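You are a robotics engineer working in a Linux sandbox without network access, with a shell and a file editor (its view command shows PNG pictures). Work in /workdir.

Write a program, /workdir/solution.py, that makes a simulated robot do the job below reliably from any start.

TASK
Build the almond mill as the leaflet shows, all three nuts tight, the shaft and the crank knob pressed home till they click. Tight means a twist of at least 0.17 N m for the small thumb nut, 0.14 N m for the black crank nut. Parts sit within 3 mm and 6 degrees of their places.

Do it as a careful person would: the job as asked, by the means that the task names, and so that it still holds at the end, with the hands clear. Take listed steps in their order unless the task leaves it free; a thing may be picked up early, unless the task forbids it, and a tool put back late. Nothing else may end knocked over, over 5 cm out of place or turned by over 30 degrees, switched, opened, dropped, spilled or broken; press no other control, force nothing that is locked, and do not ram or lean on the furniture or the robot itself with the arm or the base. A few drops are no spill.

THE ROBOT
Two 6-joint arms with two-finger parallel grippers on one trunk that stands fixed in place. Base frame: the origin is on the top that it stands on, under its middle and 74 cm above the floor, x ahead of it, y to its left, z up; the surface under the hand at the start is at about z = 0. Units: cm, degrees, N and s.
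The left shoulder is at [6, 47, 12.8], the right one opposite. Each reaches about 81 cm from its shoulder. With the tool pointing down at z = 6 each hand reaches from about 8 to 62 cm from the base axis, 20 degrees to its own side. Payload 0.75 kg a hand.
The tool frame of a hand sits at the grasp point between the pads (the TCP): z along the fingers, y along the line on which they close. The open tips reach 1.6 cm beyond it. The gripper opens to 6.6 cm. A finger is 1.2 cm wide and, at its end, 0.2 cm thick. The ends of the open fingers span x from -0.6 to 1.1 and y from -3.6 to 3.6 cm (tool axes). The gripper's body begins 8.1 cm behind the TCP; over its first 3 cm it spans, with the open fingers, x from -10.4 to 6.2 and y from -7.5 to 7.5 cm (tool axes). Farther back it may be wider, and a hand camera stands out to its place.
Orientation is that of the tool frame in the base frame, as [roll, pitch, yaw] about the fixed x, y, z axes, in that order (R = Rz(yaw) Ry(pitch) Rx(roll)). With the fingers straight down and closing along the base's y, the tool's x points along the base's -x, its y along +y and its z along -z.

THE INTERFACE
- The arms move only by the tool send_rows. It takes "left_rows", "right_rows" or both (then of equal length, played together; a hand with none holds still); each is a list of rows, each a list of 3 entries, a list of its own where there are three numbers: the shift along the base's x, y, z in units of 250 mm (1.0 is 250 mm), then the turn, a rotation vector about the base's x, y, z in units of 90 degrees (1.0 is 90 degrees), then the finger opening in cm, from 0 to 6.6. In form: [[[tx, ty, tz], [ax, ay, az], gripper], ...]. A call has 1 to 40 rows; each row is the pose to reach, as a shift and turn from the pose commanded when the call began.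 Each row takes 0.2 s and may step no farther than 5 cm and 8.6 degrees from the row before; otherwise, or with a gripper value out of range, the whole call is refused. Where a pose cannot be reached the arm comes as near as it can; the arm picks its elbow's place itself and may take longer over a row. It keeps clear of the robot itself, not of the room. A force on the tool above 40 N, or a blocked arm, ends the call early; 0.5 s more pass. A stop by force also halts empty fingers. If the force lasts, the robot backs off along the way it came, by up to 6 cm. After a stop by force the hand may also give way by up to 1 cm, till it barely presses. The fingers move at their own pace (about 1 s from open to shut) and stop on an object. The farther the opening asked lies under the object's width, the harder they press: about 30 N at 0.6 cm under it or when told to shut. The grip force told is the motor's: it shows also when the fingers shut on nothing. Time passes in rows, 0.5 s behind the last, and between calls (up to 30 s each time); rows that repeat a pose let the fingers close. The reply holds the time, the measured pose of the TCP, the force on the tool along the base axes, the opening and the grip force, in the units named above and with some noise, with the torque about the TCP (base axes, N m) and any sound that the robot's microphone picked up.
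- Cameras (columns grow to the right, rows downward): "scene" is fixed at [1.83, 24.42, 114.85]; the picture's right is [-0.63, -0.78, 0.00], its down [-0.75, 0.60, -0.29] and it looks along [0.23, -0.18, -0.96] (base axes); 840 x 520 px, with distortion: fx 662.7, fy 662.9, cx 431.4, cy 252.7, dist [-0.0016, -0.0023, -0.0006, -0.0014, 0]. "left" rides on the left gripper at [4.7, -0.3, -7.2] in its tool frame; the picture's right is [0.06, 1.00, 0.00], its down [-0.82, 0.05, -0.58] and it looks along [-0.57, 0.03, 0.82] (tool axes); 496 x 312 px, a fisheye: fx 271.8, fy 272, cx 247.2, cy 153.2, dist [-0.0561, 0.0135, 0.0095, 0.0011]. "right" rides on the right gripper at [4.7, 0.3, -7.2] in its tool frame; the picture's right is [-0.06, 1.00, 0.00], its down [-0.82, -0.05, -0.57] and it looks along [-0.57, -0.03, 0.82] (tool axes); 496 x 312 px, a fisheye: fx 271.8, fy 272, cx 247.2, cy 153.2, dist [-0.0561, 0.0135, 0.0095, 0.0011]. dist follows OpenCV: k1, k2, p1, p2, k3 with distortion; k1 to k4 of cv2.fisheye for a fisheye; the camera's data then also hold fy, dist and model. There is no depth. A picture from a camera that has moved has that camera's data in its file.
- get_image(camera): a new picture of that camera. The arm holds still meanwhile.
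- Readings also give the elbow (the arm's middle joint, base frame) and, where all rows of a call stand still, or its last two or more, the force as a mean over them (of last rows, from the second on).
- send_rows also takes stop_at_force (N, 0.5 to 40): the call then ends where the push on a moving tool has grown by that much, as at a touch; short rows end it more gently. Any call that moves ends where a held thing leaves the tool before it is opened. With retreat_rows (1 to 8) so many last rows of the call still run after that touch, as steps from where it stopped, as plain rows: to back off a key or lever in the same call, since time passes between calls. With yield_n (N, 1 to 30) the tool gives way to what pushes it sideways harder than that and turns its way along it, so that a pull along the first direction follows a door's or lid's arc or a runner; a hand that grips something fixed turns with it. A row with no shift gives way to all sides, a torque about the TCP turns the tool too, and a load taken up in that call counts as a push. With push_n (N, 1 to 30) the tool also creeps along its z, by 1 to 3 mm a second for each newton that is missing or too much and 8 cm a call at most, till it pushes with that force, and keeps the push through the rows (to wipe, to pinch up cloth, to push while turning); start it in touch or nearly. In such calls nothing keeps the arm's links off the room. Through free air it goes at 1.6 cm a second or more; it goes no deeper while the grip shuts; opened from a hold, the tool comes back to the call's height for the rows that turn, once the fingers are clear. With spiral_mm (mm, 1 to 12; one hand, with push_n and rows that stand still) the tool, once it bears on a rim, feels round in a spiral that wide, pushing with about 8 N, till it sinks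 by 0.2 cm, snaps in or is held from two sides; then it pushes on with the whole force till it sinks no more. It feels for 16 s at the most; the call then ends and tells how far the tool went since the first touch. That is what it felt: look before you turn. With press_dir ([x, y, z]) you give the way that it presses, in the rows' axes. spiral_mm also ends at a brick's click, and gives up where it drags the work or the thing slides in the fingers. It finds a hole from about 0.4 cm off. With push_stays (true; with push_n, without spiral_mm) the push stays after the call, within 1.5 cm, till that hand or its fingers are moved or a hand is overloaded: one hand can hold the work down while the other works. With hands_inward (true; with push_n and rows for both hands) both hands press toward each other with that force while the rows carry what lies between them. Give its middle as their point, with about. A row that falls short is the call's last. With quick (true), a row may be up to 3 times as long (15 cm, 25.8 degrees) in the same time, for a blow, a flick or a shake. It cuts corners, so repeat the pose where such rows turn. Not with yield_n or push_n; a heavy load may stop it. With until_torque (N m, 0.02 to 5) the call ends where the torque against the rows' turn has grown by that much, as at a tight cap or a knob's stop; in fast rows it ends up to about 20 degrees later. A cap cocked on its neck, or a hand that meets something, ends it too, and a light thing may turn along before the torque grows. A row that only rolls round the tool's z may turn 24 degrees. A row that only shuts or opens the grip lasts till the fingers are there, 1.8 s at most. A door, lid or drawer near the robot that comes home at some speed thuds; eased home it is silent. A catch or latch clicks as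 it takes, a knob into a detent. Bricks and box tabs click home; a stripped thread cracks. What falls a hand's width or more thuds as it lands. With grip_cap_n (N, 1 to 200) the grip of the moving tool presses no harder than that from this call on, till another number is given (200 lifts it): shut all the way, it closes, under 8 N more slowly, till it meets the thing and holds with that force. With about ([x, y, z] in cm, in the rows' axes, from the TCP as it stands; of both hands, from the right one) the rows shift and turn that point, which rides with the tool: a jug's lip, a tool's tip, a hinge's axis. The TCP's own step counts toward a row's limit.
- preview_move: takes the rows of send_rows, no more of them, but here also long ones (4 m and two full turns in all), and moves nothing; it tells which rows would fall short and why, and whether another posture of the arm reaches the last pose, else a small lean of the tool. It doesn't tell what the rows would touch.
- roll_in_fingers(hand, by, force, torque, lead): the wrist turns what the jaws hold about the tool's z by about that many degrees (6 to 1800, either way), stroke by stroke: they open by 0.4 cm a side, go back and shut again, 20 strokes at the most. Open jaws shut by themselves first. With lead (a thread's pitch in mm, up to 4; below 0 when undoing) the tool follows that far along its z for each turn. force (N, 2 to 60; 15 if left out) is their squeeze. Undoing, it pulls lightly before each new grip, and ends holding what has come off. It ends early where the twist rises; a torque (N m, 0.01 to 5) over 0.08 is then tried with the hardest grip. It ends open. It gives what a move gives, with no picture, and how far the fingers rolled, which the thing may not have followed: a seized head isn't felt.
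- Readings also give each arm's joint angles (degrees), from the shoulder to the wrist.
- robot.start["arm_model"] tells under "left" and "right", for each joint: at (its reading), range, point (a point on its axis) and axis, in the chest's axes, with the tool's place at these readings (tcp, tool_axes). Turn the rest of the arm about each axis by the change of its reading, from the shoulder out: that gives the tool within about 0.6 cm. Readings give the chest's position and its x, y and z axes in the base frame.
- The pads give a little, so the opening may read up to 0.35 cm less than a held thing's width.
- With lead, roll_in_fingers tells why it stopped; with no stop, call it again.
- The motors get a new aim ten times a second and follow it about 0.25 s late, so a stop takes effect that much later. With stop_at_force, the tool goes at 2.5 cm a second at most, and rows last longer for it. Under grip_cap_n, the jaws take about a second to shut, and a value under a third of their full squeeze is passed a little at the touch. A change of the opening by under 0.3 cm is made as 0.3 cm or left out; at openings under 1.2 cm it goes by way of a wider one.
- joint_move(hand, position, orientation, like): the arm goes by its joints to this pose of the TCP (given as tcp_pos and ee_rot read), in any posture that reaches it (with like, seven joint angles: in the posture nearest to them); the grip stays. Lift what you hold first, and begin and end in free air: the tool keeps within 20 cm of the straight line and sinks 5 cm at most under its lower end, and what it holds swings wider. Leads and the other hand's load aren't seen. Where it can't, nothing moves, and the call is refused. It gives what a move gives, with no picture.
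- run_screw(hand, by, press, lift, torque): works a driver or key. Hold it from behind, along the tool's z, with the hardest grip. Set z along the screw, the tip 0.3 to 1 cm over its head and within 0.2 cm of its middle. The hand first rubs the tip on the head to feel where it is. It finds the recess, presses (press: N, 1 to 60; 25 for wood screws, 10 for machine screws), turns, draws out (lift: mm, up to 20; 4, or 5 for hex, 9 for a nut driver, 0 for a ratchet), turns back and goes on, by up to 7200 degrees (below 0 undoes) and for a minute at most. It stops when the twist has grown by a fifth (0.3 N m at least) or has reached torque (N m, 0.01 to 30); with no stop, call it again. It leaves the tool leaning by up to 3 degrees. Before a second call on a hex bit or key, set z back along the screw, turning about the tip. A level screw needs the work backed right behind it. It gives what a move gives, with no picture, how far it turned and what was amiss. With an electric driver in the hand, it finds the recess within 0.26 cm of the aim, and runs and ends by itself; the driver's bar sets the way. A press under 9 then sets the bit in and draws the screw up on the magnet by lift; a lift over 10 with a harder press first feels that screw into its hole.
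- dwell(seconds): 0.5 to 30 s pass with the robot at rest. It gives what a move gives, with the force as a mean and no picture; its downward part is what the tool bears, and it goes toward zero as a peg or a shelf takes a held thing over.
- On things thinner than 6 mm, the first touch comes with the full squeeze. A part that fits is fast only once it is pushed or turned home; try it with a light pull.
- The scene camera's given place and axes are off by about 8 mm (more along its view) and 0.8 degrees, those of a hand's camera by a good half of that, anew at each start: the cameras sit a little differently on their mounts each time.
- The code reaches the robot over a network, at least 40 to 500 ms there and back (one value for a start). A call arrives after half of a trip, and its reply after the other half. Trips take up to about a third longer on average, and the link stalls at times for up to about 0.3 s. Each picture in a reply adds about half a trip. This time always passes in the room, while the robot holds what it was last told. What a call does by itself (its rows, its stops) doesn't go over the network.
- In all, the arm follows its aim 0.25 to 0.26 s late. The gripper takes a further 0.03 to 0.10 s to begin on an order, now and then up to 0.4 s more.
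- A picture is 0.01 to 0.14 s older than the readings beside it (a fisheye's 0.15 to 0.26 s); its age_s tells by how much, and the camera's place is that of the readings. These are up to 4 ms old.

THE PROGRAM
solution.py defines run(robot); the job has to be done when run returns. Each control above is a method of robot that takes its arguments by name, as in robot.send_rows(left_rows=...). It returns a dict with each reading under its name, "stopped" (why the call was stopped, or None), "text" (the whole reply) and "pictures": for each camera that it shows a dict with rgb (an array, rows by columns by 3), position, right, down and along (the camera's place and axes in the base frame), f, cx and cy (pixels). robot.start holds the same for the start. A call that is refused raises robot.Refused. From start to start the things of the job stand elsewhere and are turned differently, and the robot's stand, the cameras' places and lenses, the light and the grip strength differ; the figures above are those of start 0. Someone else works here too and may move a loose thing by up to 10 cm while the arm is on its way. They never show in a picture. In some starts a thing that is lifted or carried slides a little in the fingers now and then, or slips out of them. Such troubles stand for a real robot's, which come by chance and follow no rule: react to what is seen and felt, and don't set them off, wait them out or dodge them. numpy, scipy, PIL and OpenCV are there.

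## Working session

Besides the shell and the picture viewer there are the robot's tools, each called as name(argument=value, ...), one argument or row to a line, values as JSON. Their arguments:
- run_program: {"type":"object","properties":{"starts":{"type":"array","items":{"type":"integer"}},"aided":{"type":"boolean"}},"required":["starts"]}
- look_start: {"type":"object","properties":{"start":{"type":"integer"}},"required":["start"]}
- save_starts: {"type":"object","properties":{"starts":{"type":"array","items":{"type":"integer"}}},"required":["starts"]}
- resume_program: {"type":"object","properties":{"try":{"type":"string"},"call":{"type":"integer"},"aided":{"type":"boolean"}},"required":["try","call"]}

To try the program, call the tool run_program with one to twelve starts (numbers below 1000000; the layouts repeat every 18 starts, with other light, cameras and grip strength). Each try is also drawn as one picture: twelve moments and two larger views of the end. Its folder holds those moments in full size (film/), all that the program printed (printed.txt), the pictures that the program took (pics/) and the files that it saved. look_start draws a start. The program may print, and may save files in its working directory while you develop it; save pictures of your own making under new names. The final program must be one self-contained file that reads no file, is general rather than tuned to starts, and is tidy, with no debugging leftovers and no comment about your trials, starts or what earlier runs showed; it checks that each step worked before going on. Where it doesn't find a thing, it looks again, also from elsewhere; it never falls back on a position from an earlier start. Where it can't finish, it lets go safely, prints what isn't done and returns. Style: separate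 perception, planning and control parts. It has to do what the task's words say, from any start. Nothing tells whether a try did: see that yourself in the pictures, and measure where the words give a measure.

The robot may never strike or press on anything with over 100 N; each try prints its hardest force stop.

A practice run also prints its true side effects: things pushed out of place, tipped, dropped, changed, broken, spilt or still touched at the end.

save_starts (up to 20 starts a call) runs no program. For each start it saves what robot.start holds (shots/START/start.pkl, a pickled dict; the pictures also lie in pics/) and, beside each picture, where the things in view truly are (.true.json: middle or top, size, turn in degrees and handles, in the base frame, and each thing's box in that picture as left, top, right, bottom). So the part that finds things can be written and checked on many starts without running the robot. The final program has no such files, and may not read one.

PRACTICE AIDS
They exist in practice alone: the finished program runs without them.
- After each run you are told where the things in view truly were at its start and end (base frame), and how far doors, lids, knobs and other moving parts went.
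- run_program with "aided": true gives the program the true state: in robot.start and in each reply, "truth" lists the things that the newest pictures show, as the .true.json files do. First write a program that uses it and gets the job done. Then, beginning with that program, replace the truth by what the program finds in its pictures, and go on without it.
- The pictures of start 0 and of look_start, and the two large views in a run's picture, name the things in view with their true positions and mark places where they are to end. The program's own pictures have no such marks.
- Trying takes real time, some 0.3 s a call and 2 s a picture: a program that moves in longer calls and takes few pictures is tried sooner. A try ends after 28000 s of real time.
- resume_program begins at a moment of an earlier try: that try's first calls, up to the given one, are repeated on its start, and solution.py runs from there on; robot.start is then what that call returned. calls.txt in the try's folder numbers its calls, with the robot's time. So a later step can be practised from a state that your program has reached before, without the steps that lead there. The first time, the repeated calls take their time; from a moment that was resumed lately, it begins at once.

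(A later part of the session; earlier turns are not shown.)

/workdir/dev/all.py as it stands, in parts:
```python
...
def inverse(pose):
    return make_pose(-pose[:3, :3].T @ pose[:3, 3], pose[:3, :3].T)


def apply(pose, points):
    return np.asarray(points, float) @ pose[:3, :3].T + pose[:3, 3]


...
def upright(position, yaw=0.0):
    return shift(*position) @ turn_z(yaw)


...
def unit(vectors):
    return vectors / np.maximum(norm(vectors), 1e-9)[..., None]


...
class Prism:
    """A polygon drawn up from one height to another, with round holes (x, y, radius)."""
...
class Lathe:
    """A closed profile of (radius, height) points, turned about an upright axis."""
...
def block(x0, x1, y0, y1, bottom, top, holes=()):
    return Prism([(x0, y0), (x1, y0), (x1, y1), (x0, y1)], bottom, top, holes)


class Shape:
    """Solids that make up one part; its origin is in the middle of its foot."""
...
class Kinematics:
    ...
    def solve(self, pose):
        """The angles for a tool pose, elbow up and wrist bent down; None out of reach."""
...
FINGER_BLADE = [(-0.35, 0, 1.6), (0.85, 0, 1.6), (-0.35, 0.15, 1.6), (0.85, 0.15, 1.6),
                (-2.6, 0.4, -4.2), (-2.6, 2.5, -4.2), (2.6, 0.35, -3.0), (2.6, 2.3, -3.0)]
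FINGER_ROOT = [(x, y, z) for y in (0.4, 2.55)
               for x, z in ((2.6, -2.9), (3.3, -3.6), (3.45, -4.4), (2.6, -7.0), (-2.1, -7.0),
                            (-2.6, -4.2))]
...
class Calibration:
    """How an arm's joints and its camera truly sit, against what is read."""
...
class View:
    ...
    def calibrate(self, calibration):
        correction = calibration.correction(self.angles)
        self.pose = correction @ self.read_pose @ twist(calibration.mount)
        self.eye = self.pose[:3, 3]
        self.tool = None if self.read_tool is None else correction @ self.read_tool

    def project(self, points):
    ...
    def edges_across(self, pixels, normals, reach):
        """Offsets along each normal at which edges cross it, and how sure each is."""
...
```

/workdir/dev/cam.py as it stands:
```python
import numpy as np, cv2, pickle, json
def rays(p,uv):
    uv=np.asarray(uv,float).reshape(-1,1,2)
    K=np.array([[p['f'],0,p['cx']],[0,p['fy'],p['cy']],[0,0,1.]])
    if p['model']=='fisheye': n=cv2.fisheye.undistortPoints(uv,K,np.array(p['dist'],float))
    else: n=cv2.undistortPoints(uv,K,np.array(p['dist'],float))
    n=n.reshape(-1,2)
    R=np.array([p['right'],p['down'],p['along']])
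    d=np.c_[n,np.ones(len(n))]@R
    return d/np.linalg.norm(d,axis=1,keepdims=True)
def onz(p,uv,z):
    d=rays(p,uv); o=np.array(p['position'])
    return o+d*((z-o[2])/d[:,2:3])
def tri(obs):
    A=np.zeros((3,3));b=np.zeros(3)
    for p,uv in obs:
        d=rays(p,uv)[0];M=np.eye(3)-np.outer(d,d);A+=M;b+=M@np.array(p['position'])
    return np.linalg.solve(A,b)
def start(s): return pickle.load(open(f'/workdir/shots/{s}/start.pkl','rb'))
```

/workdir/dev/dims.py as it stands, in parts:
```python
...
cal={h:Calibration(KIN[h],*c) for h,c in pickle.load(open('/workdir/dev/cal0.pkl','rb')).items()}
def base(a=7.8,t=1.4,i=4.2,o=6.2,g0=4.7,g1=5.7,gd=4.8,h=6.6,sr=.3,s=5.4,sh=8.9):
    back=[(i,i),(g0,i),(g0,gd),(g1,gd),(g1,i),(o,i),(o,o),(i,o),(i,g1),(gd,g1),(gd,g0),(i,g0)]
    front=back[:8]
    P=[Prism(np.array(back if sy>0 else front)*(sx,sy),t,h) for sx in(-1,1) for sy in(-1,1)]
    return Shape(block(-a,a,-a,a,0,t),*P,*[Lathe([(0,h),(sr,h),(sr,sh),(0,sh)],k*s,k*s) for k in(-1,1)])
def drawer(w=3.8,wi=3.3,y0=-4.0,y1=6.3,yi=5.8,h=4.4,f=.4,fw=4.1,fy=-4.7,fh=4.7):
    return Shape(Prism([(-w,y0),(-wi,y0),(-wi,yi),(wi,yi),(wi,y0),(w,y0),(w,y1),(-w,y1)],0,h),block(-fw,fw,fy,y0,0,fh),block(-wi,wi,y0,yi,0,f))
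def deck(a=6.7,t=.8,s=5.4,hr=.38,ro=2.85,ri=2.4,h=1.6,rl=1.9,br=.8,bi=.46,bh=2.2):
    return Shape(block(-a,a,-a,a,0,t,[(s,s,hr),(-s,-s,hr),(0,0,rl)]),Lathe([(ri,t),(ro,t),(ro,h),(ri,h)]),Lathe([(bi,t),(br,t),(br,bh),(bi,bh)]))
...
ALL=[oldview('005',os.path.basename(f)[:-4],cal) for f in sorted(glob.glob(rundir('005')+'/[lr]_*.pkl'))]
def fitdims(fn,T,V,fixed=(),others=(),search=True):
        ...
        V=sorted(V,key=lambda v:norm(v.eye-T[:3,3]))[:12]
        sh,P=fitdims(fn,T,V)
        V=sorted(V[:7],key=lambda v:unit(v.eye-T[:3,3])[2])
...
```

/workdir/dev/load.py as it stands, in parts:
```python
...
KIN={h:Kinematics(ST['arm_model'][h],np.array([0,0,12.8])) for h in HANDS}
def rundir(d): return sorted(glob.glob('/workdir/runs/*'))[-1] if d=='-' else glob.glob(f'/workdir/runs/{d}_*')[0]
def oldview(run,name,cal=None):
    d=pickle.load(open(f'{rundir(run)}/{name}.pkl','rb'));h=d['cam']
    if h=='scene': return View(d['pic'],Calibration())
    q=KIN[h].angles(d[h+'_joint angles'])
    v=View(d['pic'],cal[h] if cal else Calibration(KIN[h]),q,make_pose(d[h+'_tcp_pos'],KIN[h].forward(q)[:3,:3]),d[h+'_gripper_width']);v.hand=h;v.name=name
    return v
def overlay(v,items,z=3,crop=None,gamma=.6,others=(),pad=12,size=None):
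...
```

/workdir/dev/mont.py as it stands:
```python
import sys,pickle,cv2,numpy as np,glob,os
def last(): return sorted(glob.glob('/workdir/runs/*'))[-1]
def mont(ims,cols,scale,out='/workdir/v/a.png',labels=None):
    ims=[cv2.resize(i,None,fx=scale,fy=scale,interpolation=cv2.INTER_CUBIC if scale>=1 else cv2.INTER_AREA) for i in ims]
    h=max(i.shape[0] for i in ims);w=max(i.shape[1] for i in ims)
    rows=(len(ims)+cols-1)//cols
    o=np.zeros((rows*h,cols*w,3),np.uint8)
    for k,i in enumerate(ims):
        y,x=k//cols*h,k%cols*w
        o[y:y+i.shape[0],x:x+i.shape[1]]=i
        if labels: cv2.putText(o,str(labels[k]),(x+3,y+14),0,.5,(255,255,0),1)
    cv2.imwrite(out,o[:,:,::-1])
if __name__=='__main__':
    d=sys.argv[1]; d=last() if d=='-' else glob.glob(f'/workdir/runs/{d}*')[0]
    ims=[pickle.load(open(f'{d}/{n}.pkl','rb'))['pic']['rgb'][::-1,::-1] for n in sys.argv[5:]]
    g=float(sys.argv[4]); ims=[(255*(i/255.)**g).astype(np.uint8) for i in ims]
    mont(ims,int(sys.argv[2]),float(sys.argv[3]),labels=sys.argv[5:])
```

View /workdir/v/a.png

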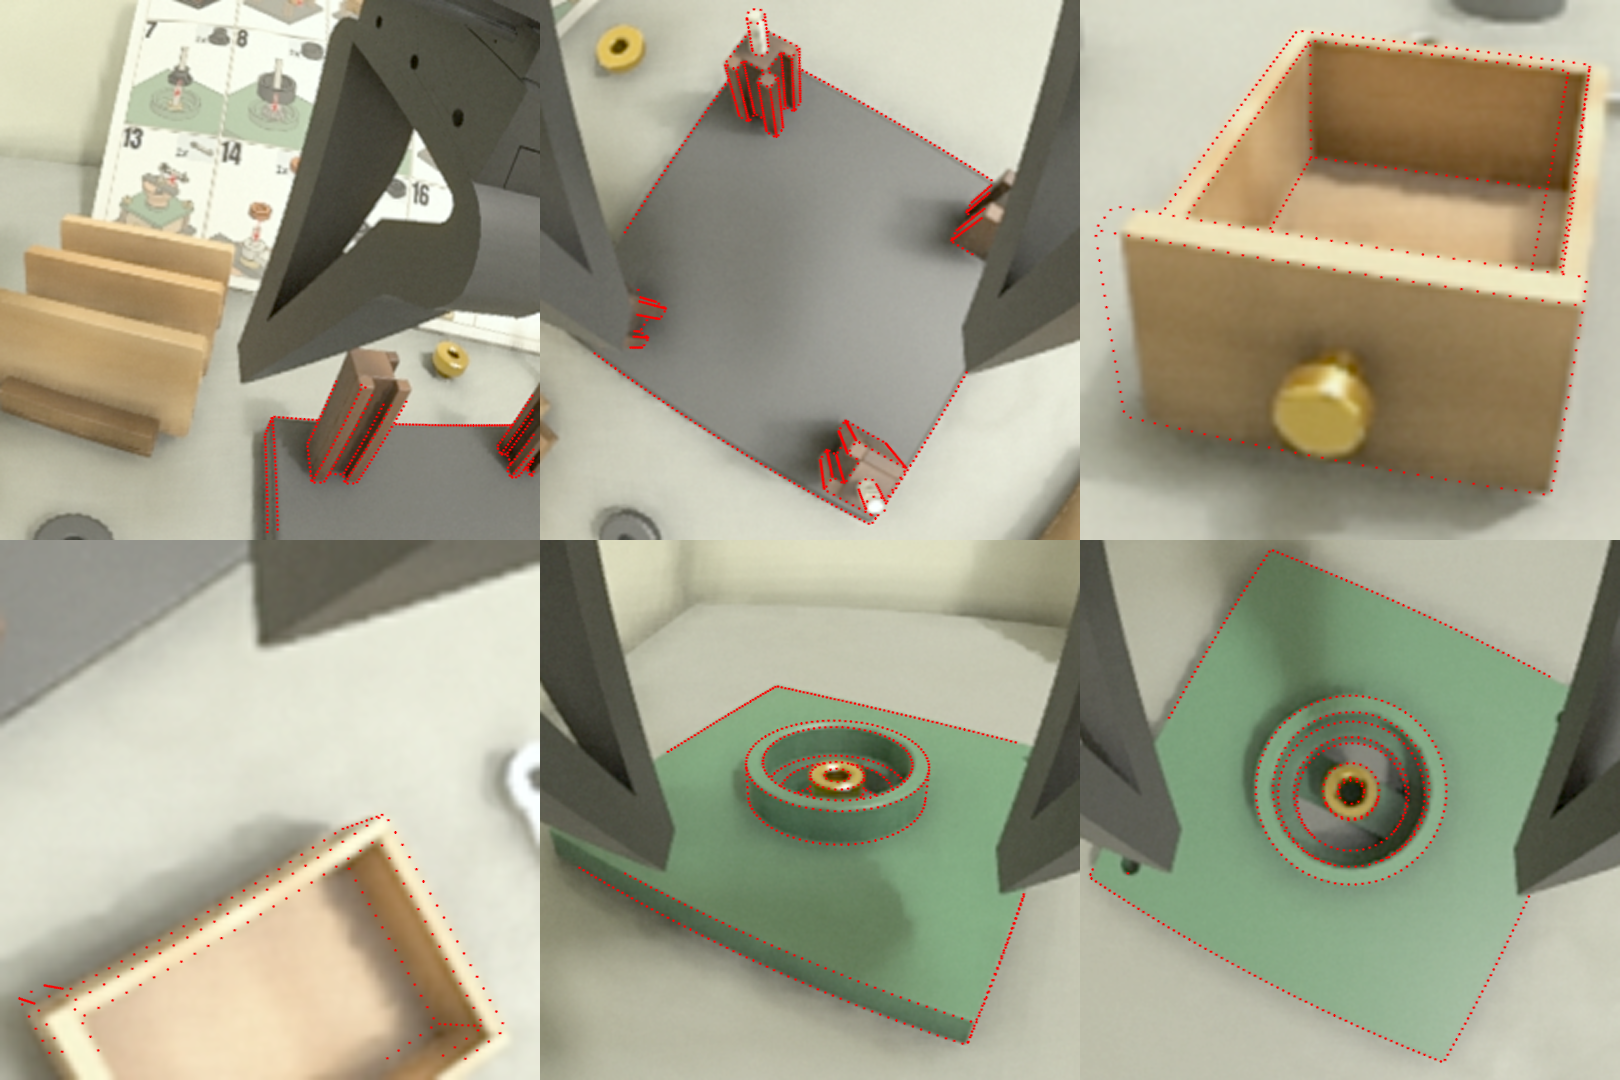

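```bash
cd /workdir/dev; python3 - <<'E'
s=open('dims.py').read()
s=s.replace("a=7.8,t=1.4,i=4.2,o=6.2,g0=4.7,g1=5.7,gd=4.8,h=6.6,sr=.3,s=5.4","a=7.8,t=1.6,i=4.3,o=6.3,g0=4.84,g1=5.76,gd=4.8,h=6.6,sr=.3,s=5.5")
s=s.replace("w=3.8,wi=3.3,y0=-4.0,y1=6.3,yi=5.8,h=4.4,f=.4,fw=4.1,fy=-4.7","w=3.9,wi=3.4,y0=-3.9,y1=6.3,yi=5.8,h=4.0,f=.5,fw=4.1,fy=-4.7")
s=s.replace("t=.8,s=5.4,hr=.38,ro=2.85,ri=2.4,h=1.6,rl=1.9,br=.8,bi=.46,bh=2.2","t=1.,s=5.5,hr=.35,ro=2.88,ri=2.35,h=2.2,rl=1.83,br=.85,bi=.42,bh=1.6")
s=s.replace("sh,P=fitdims(fn,T,V)","sh,P=fitdims(fn,T,V,dict(base=['sh'],drawer=['fh','fw'],crank=['ph'],bnut=[],knob=[],disc=[]).get(n,['h']),search=n!='drawer')")
open('dims.py','w').write(s)
E
python3 dims.py 3 540 base deck; python3 dims.py 7 240 drawer nut bnut bush knob cone ring spacer worm disc hopper bridge crank
```

```text
base 12 [35.1   9.79  0.48] -80.8 a=7.70 t=1.23 i=4.32 o=6.26 g0=4.84 g1=5.76 gd=4.78 h=6.25 sr=0.29 s=5.49 sh=8.90 | view shifts px 0.35
deck 12 [44.48 48.57  0.13] -111.3 a=6.69 t=1.03 s=5.50 hr=0.32 ro=2.88 ri=2.35 h=2.20 rl=1.84 br=0.86 bi=0.41 bh=1.59 | view shifts px 0.19
drawer 12 [14.57 11.22  0.01] -176.0 w=4.12 wi=3.60 y0=-3.78 y1=5.94 yi=5.93 h=3.92 f=0.45 fw=4.10 fy=-4.60 fh=4.70 | view shifts px 0.26
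nut 12 [22.69 31.75 -0.04] 0.0 r=1.22 h=1.50 n=0.60 rn=0.56 b=0.29 | view shifts px 0.32
bnut 12 [33.35 24.08  0.1 ] -0.0 r=1.37 h=1.39 n=0.55 rn=0.78 b=0.40 | view shifts px 0.17
bush 12 [49.26  7.42 -0.02] -0.0 r=1.17 h=1.50 n=0.92 rn=0.46 b=0.37 | view shifts px 0.18
knob 12 [31.2  39.44  0.17] 0.0 r=1.37 h=3.57 rn=1.06 n=1.57 a=2.03 c=3.04 rt=0.90 | view shifts px 0.20
cone 12 [ 42.98 -15.22   0.07] -0.0 r=1.38 h=2.10 n=1.21 rn=0.90 b=0.43 | view shifts px 0.38
ring 12 [15.91 -8.81 -0.04] -0.0 r=2.26 h=2.20 b=1.72 | view shifts px 0.40
spacer 12 [ 18.68 -27.5    0.05] -0.0 r=1.07 h=0.80 b=0.48 | view shifts px 0.42
worm 12 [ 24.9  -25.8    0.04] -0.0 r=1.00 h=2.20 b=0.43 rt=0.85 n=2.04 | view shifts px 0.51
disc 12 [ 29.2  -10.48   0.13] -0.0 r=1.59 t=0.34 rp=0.33 h=1.10 | view shifts px 0.35
hopper 12 [ 53.96 -20.16   0.14] -0.0 r=4.59 h=4.80 ri=4.22 a=4.22 rn=2.65 n=1.36 b=2.37 ni=1.41 ai=4.28 | view shifts px 0.35
bridge 12 [ 39.65 -25.58   0.1 ] 146.0 l=5.25 w=1.19 h=1.30 u=0.57 li=4.79 b=0.74 | view shifts px 0.33
crank 12 [17.22 -1.39  0.03] 178.9 r=1.14 h=1.15 b=0.42 l=7.71 w=0.69 t=0.67 p=6.89 rp=0.33 ph=2.25 | view shifts px 0.49
```

View /workdir/v/a.png

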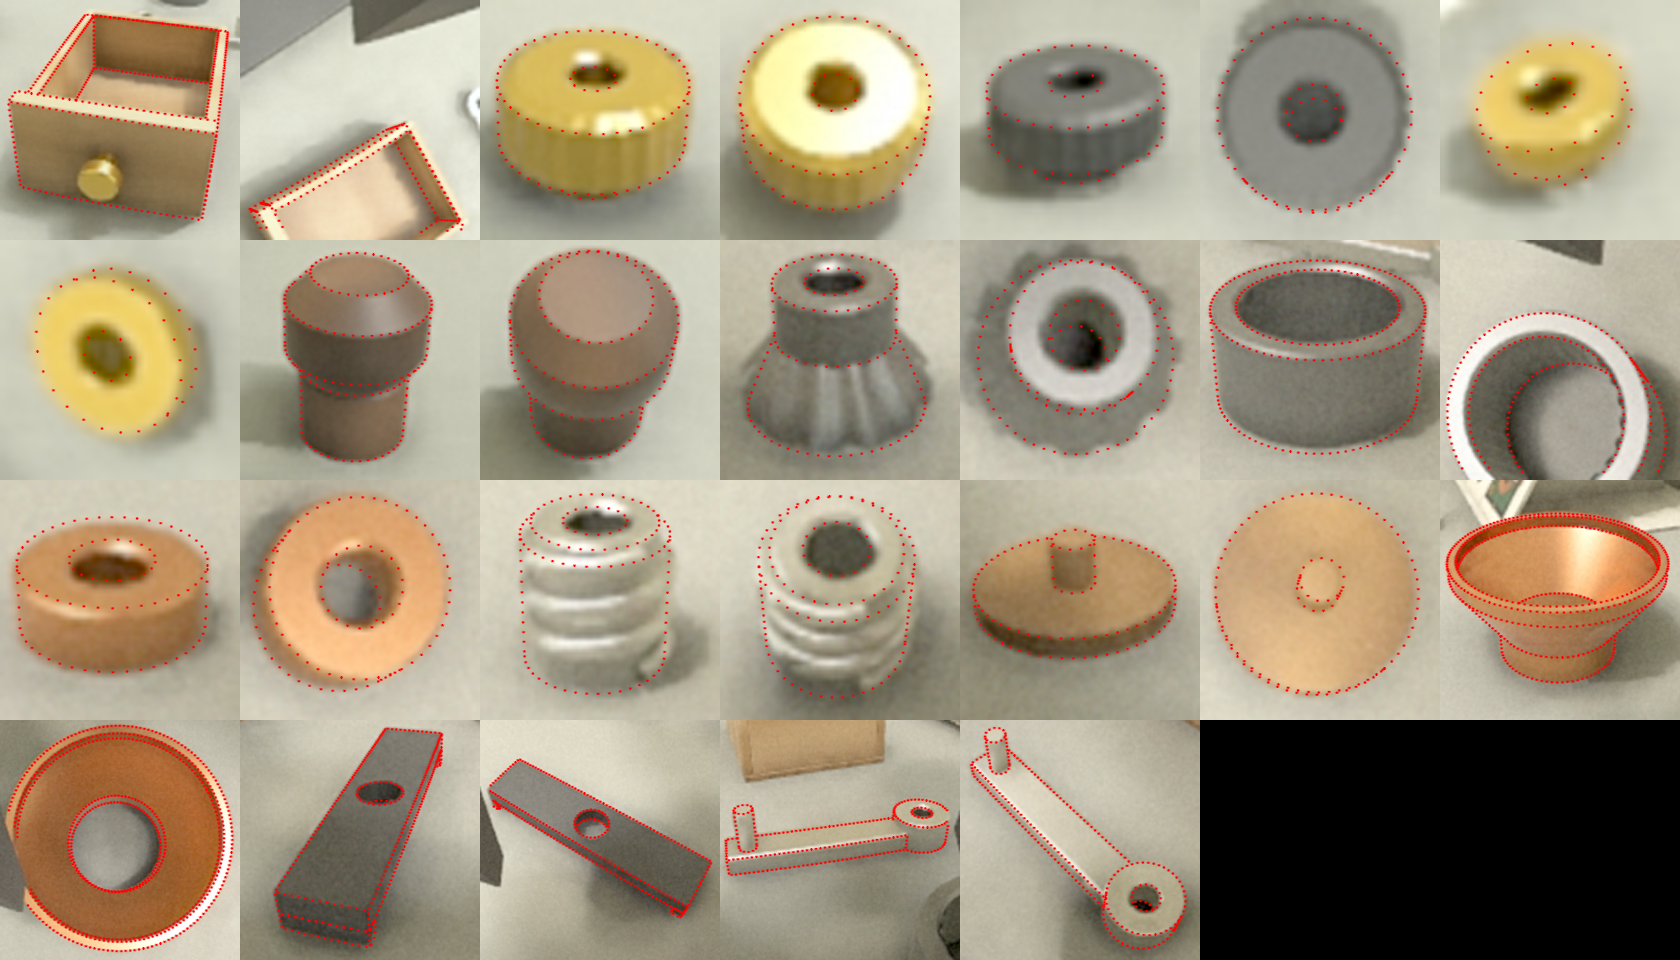

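```bash
cd /workdir/dev; cat > dims2.py <<'E'
from dims import *
def shaft(r=.4,h=12.5,rt=.25,c=12.3,hr=1.8,hh=2.6,hb=.5): return Shape(Lathe([(0,.5),(r,.5),(r,c),(rt,h),(0,h)]),Lathe([(hb,0),(hr,0),(hr,hh),(hb,hh)]))
def drawer(w=3.85,wi=3.35,y0=-3.8,y1=6.3,yi=5.8,h=4.0,f=.5,fw=4.1,fy=-4.6,fh=4.7):
    return Shape(Prism([(-w,y0),(-wi,y0),(-wi,yi),(wi,yi),(wi,y0),(w,y0),(w,y1),(-w,y1)],0,h),block(-fw,fw,fy,y0,0,fh),block(-wi,wi,y0,yi,0,f))
def rack(l=4.7,w=.4,h=5.4,p=4,rl=3.,rh=1.6,e=5.3,g=.47): return Shape(*[block(-l,l,k*p-w,k*p+w,.4,h) for k in(-1,0,1)],*[block(-rl,rl,a,b,0,rh) for a,b in((-e,-p-g),(-p+g,-g),(g,p-g),(p+g,e))])
from cam import tri
ims=[]
V=[oldview('004',n,cal) for n in('shaft0','shaft1','r2','base2','base1','base5')]+[oldview('003','l2',cal)]
def tri(obs):
    A=np.zeros((3,3));b=np.zeros(3)
    for v,uv in obs: d=v.rays([uv])[0];M=np.eye(3)-np.outer(d,d);A+=M;b+=M@v.eye
    return np.linalg.solve(A,b)
top=tri([(V[0],(495-279/1.15,311-(891-718)/1.15)),(V[1],(495-(863-570)/1.15,311-(848-718)/1.15))]);print(top)
shaft.__defaults__=(.4,top[2],.25,top[2]-.2,1.8,2.6,.5)
sh,P=fitdims(shaft,upright((*top[:2],0)),V);ims+=[overlay(v,[(sh,P)],crop=0,size=540,pad=6) for v in V[1:3]]
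V=[v for v in ALL if v.name in('l_grip6.6','l_grip5','l_grip3.5','l_drawer0','l_drawer1','l_drawer2')]+[oldview('004',n,cal) for n in('base1','base5')]
sh,P=fitdims(drawer,upright((14.6,11.1,0),-176),V,['fh'],search=False);ims+=[overlay(v,[(sh,P)],crop=0,size=540,pad=6) for v in V[:2]]
V=[v for v in ALL if 'rack' in v.name]
sh,P=fitdims(rack,upright((44.6,26.5,0),-90),V,['h']);ims+=[overlay(v,[(sh,P)],crop=0,size=540,pad=6) for v in (V[0],V[2])]
mont(ims,3,1)
E
python3 dims2.py; python3 - <<'E'
from load import *
ims=[]
for h in 'lr':
    m=np.percentile([pickle.load(open(f,'rb'))['pic']['rgb'] for f in glob.glob(rundir('005')+f'/{h}_w*.pkl')[:8]],70,axis=0)
    im=(255*(m/255)**.5).astype(np.uint8);ims.append(im)
mont(ims,2,1.7,'/workdir/v/b.png')
E
```

```text
[47.59 -3.45 11.95]
shaft 7 [47.63 -3.34  0.19] -0.0 r=0.39 h=11.64 rt=0.38 c=11.64 hr=1.88 hh=2.48 hb=0.48 | view shifts px 0.29
drawer 8 [14.56 11.17  0.02] -176.0 w=4.10 wi=3.59 y0=-3.85 y1=6.38 yi=5.84 h=3.96 f=0.49 fw=4.07 fy=-4.67 fh=4.70 | view shifts px 0.23
rack 9 [44.54 26.63 -0.01] -89.8 l=4.66 w=0.41 h=5.40 p=4.02 rl=3.49 rh=1.41 e=5.59 g=0.53 | view shifts px 0.42
```

View /workdir/v/a.png

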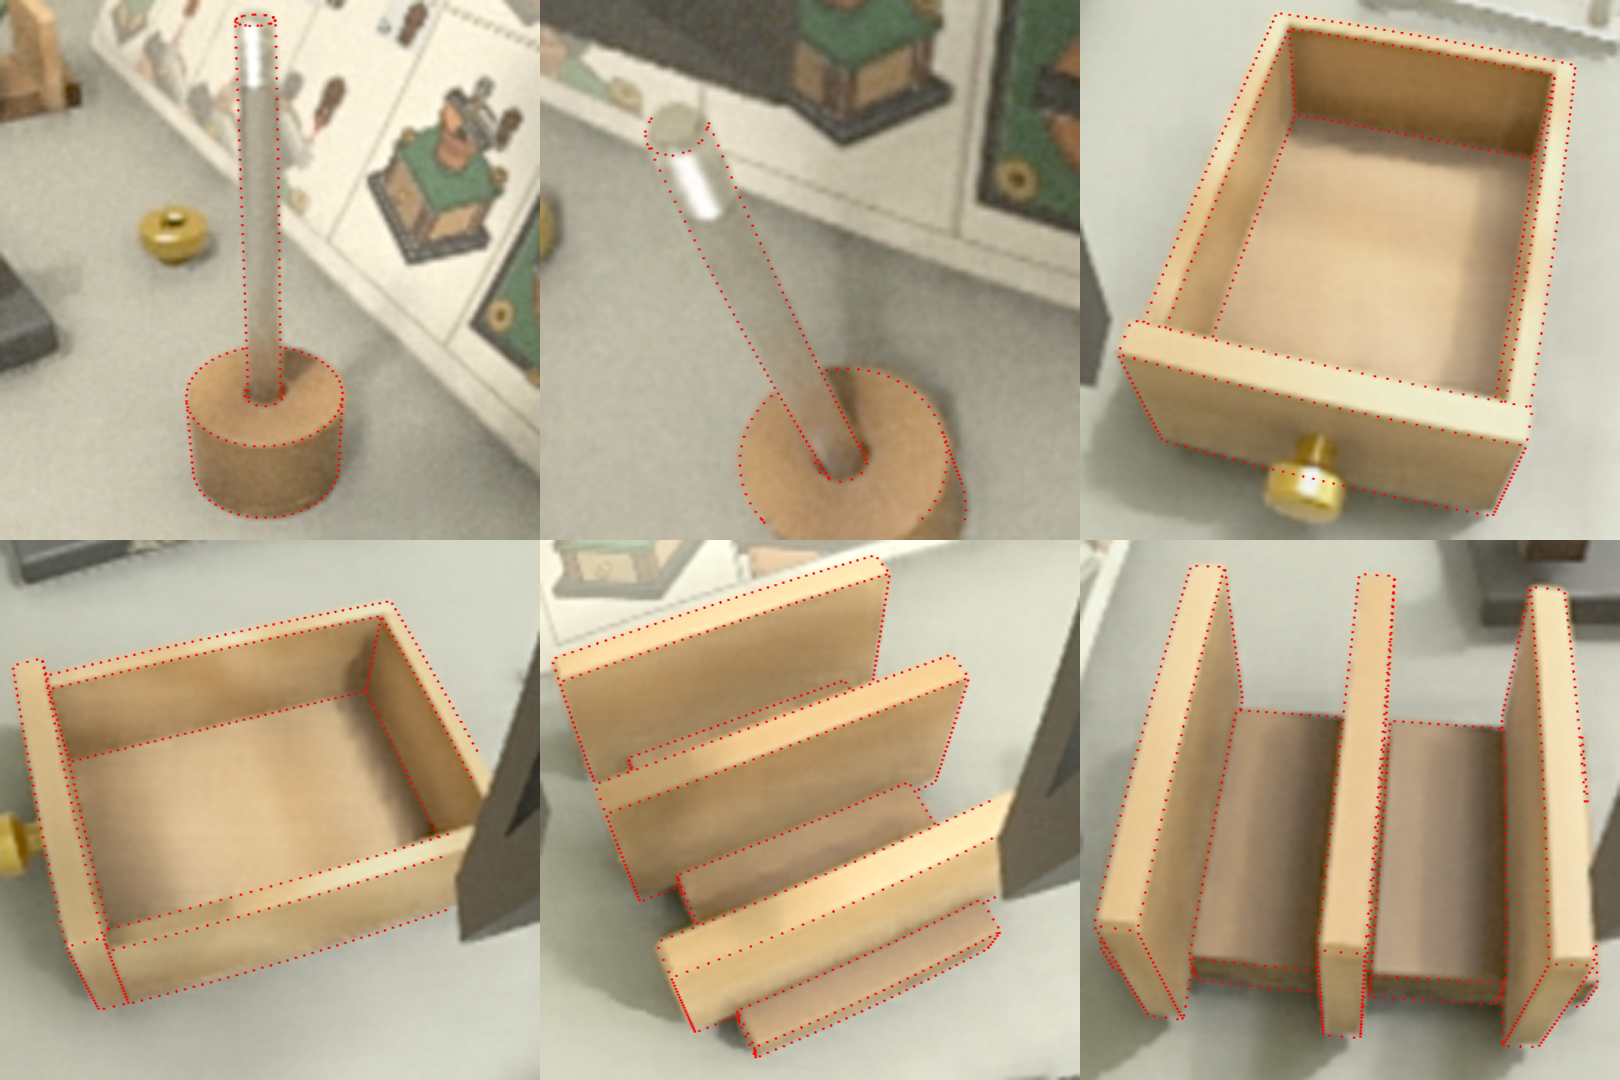

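```bash
cd /workdir/dev; cat > fing.py <<'E'
from load import *
cal={h:Calibration(KIN[h],*c) for h,c in pickle.load(open('/workdir/dev/cal0.pkl','rb')).items()}
# space carving in finger coordinates
xs=np.arange(-3.5,4.2,.05);ys=np.arange(-.3,3,.05);zs=np.arange(-6,2.2,.2)
G=np.array(np.meshgrid(xs,ys,zs,indexing='ij')).reshape(3,-1).T
ims=[]
for h in 'lr':
    for g in (6.6,2):
        v=oldview('005',f'{h}_grip{g}',cal);im=(255*(v.rgb/255.)**.5).astype(np.uint8);im=cv2.resize(im,None,fx=1.7,fy=1.7,interpolation=cv2.INTER_CUBIC)
        for pts,col in ((FINGER_BLADE,(255,0,0)),(FINGER_ROOT,(0,255,255))):
            H=ConvexHull(pts);P=np.array(pts)
            for s in(-1,1):
                for i,t in enumerate(H.simplices):
                    for k in range(3):
                        if H.equations[i,:3]@H.equations[H.neighbors[i,k],:3]>.99: continue
                        a,b=P[np.delete(t,k)];L=(a+(b-a)*np.linspace(0,1,20)[:,None]+(0,v.opening/2,0))*(1,s,1)
                        u=(v.project(apply(v.tool,L))+.5)*1.7-.5;cv2.polylines(im,[np.rint(u*8).astype(np.int32)],False,col,1,cv2.LINE_AA,3)
        ims.append(im)
mont(ims,2,1)
E
python3 fing.py
```

```text
(no output)
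```

View /workdir/v/a.png

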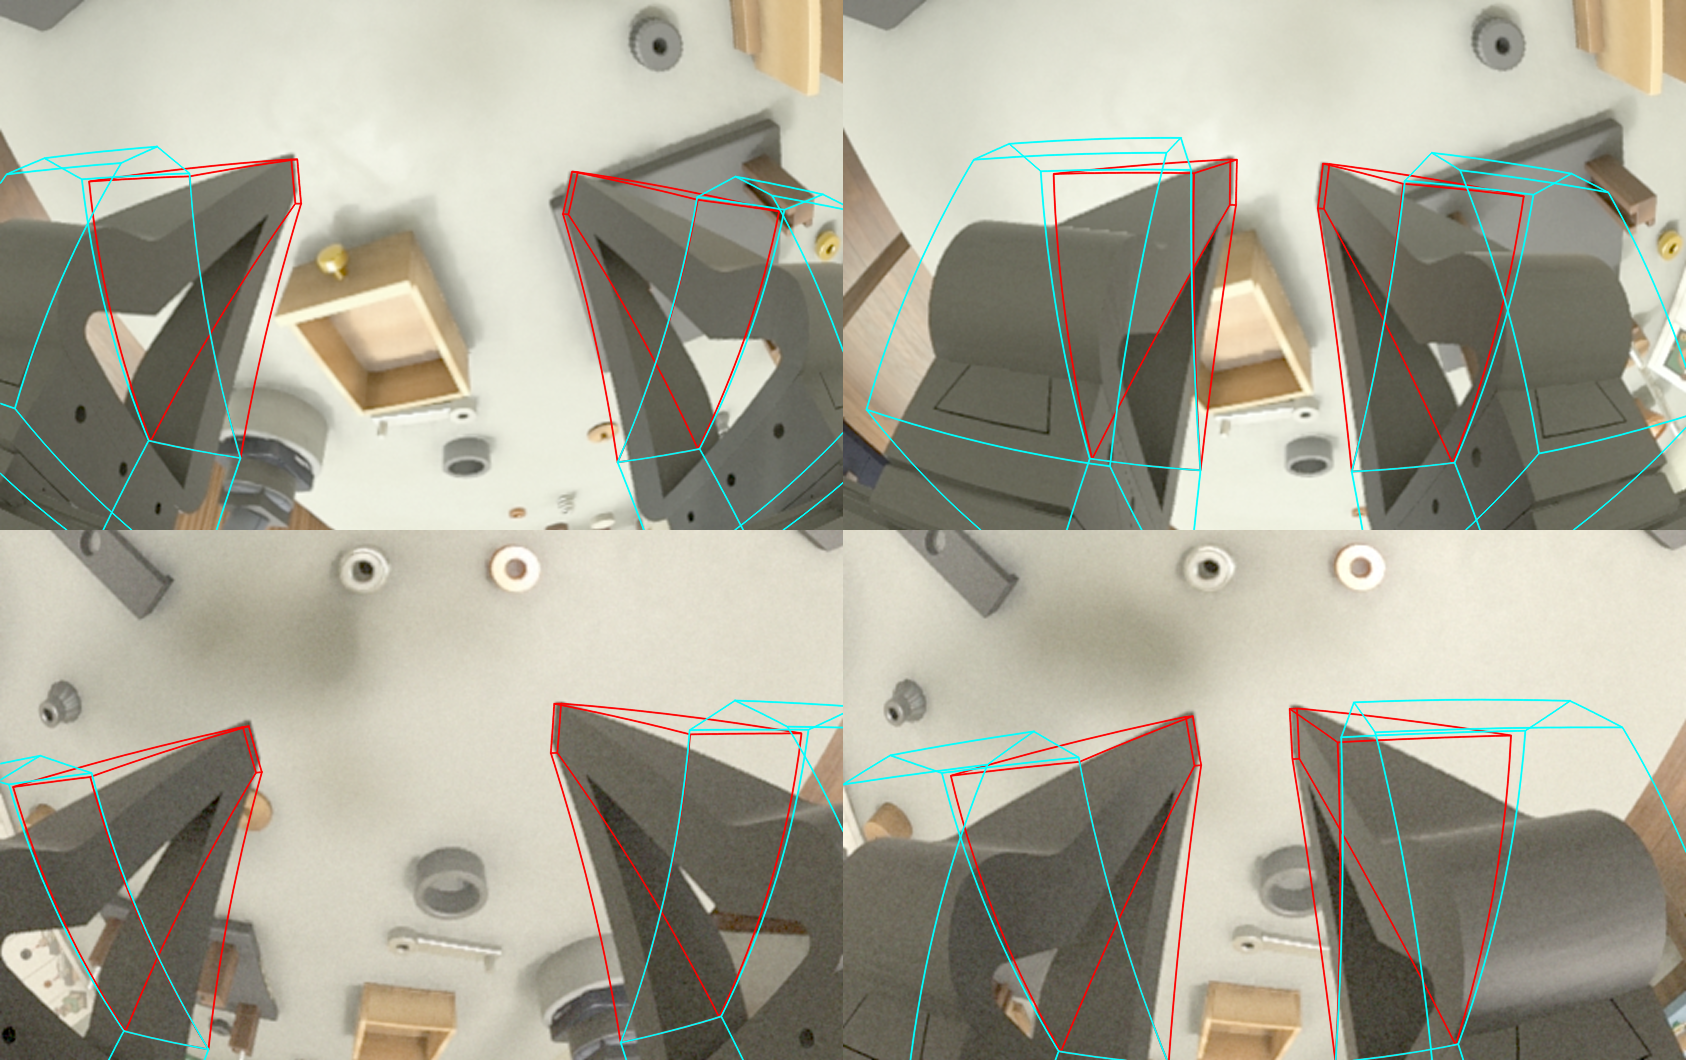

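```bash
cd /workdir/dev; cat > fing2.py <<'E'
from load import *
cal={h:Calibration(KIN[h],*c) for h,c in pickle.load(open('/workdir/dev/cal0.pkl','rb')).items()}
V={f'{h}{g}':oldview('005',f'{h}_grip{g}',cal) for h in 'lr' for g in (6.6,5,3.5,2,1)}
def ray(k,s,uv):
    v=V[k];o=(843 if k[1]=='2' else 0,530 if k[0]=='r' else 0);u=(np.array(uv)-o+.5)/1.7-.5
    P=apply(inverse(v.tool),[v.eye,v.eye+v.rays([u])[0]])*(1,s,1)-(0,v.opening/2,0);return P[0],P[1]-P[0]
def line(obs,z0,z1):
    N=[];d=[]
    for k,s,a,b in obs: o,r1=ray(k,s,a);r2=ray(k,s,b)[1];n=unit(np.cross(r1,r2));N.append(n);d.append(n@o)
    N=np.array(N);return [np.r_[np.linalg.lstsq(N[:,:2],d-N[:,2]*z,rcond=None)[0],z] for z in(z0,z1)]
out=line([('l6.6',-1,(292,154),(100,222)),('l6.6',1,(574,171),(755,266)),('l2',-1,(1232,156),(1058,227)),('l2',1,(1326,161),(1492,255)),('r6.6',-1,(249,721),(5,830)),('r6.6',1,(558,702),(810,812)),('r2',-1,(1191,712),(966,838)),('r2',1,(1295,706),(1525,818))],1.6,-2.5)
inn=line([('l6.6',-1,(297,200),(205,490)),('l6.6',1,(570,212),(637,500)),('l2',-1,(1232,203),(1176,510)),('l2',1,(1323,207),(1367,510)),('r6.6',-1,(258,770),(181,1058)),('r6.6',1,(557,752),(646,1058)),('r2',-1,(1196,763),(1141,1058)),('r2',1,(1298,758),(1355,1058))],1.6,-4.2)
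print(out,inn)
x=np.r_[out[1][:2],out[0][:2],inn[0][:2],inn[1][:2],out[0][1],np.zeros(12)];x0=x.copy()
def pts(x,k):
    v=V[k];A=(*x[0:2],-2.5);B=(*x[2:4],1.6);C=(*x[4:6],1.6);D=(*x[6:8],-4.2);B2=(x[2],x[8],1.6);o=[]
    c=cal[v.hand];v.calibrate(Calibration(c.kinematics,c.joints,c.mount+x[9+6*(k[0]=='r'):][:6]))
    for s in(-1,1):
        for a,b,n in((A,B,30),(B2,C,8),(C,D,30)):
            t=(np.arange(n)[:,None]+.5)/n;o.append([v.project(apply(v.tool,(np.array(a)*(1-t-e)+np.array(b)*(t+e)+(0,v.opening/2,0))*(1,s,1))) for e in(0,.001)])
    u=np.vstack([a for a,b in o]);return u,unit(np.vstack([b for a,b in o])-u)[:,::-1]*(1,-1)
st=np.r_[np.ones(9),([2000]*3+[100]*3)*2]
for w in (2,1.5,1,.7,.7):
    rows=[]
    for k in V:
        u,n=pts(x,k);rows.append((np.array([((pts(x+e*1e-4,k)[0]-u)*n).sum(1)/1e-4 for e in np.eye(len(x))]).T,*V[k].edges_across(u,n,5)))
    sl,off,sure=(np.vstack(c) for c in zip(*rows));d=0*x
    for _ in range(6):
        b=sure*np.exp(-.5*((off-(sl@d)[:,None])/w)**2);s=b.sum(1);aim=(b*off).sum(1)/(s+1e-9);A=sl.T*(s/(s+.25));d=np.linalg.solve(A@sl+np.diag(st),A@aim-st*(x-x0))
    x+=d
print(x,np.median(abs(aim-sl@d)))
def tri(obs):
    A=np.zeros((3,3));b=np.zeros(3)
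    for k,s,uv in obs: o,d=ray(k,s,uv);M=np.eye(3)-np.outer(d,d);A+=M;b+=M@o
    return np.linalg.solve(A,b)
print(tri([('l2',-1,(975,222)),('l2',1,(1590,256))]),tri([('l2',-1,(929,310)),('l2',1,(1631,335))]),tri([('l6.6',-1,(100,230)),('l6.6',1,(755,266)),('l2',-1,(1130,235)),('l2',1,(1462,256)),('r2',-1,(1005,845)),('r2',1,(1410,838))]))
print(ray('l2',-1,(975,222)),ray('r2',1,(1590,811)))
E
python3 fing2.py
```

```text
[array([ 0.95, -0.  ,  1.6 ]), array([ 1.94,  1.19, -2.5 ])] [array([-0.27,  0.11,  1.6 ]), array([-2.16,  0.64, -4.2 ])]
[ 1.71  2.01  0.89  0.17 -0.06  0.   -2.21  0.6   0.01  0.05 -0.    0.02  0.08  0.24 -0.56 -0.    0.01 -0.02 -0.09  0.01 -0.59] 0.22180380823335813
[ 2.69  2.61 -4.5 ] [ 2.48  2.57 -5.72] [ 2.52  0.76 -4.39]
(array([ 5.02, -0.45, -8.24]), array([-0.43,  0.57,  0.7 ])) (array([ 4.84, -0.2 , -6.97]), array([-0.51,  0.62,  0.59]))
```

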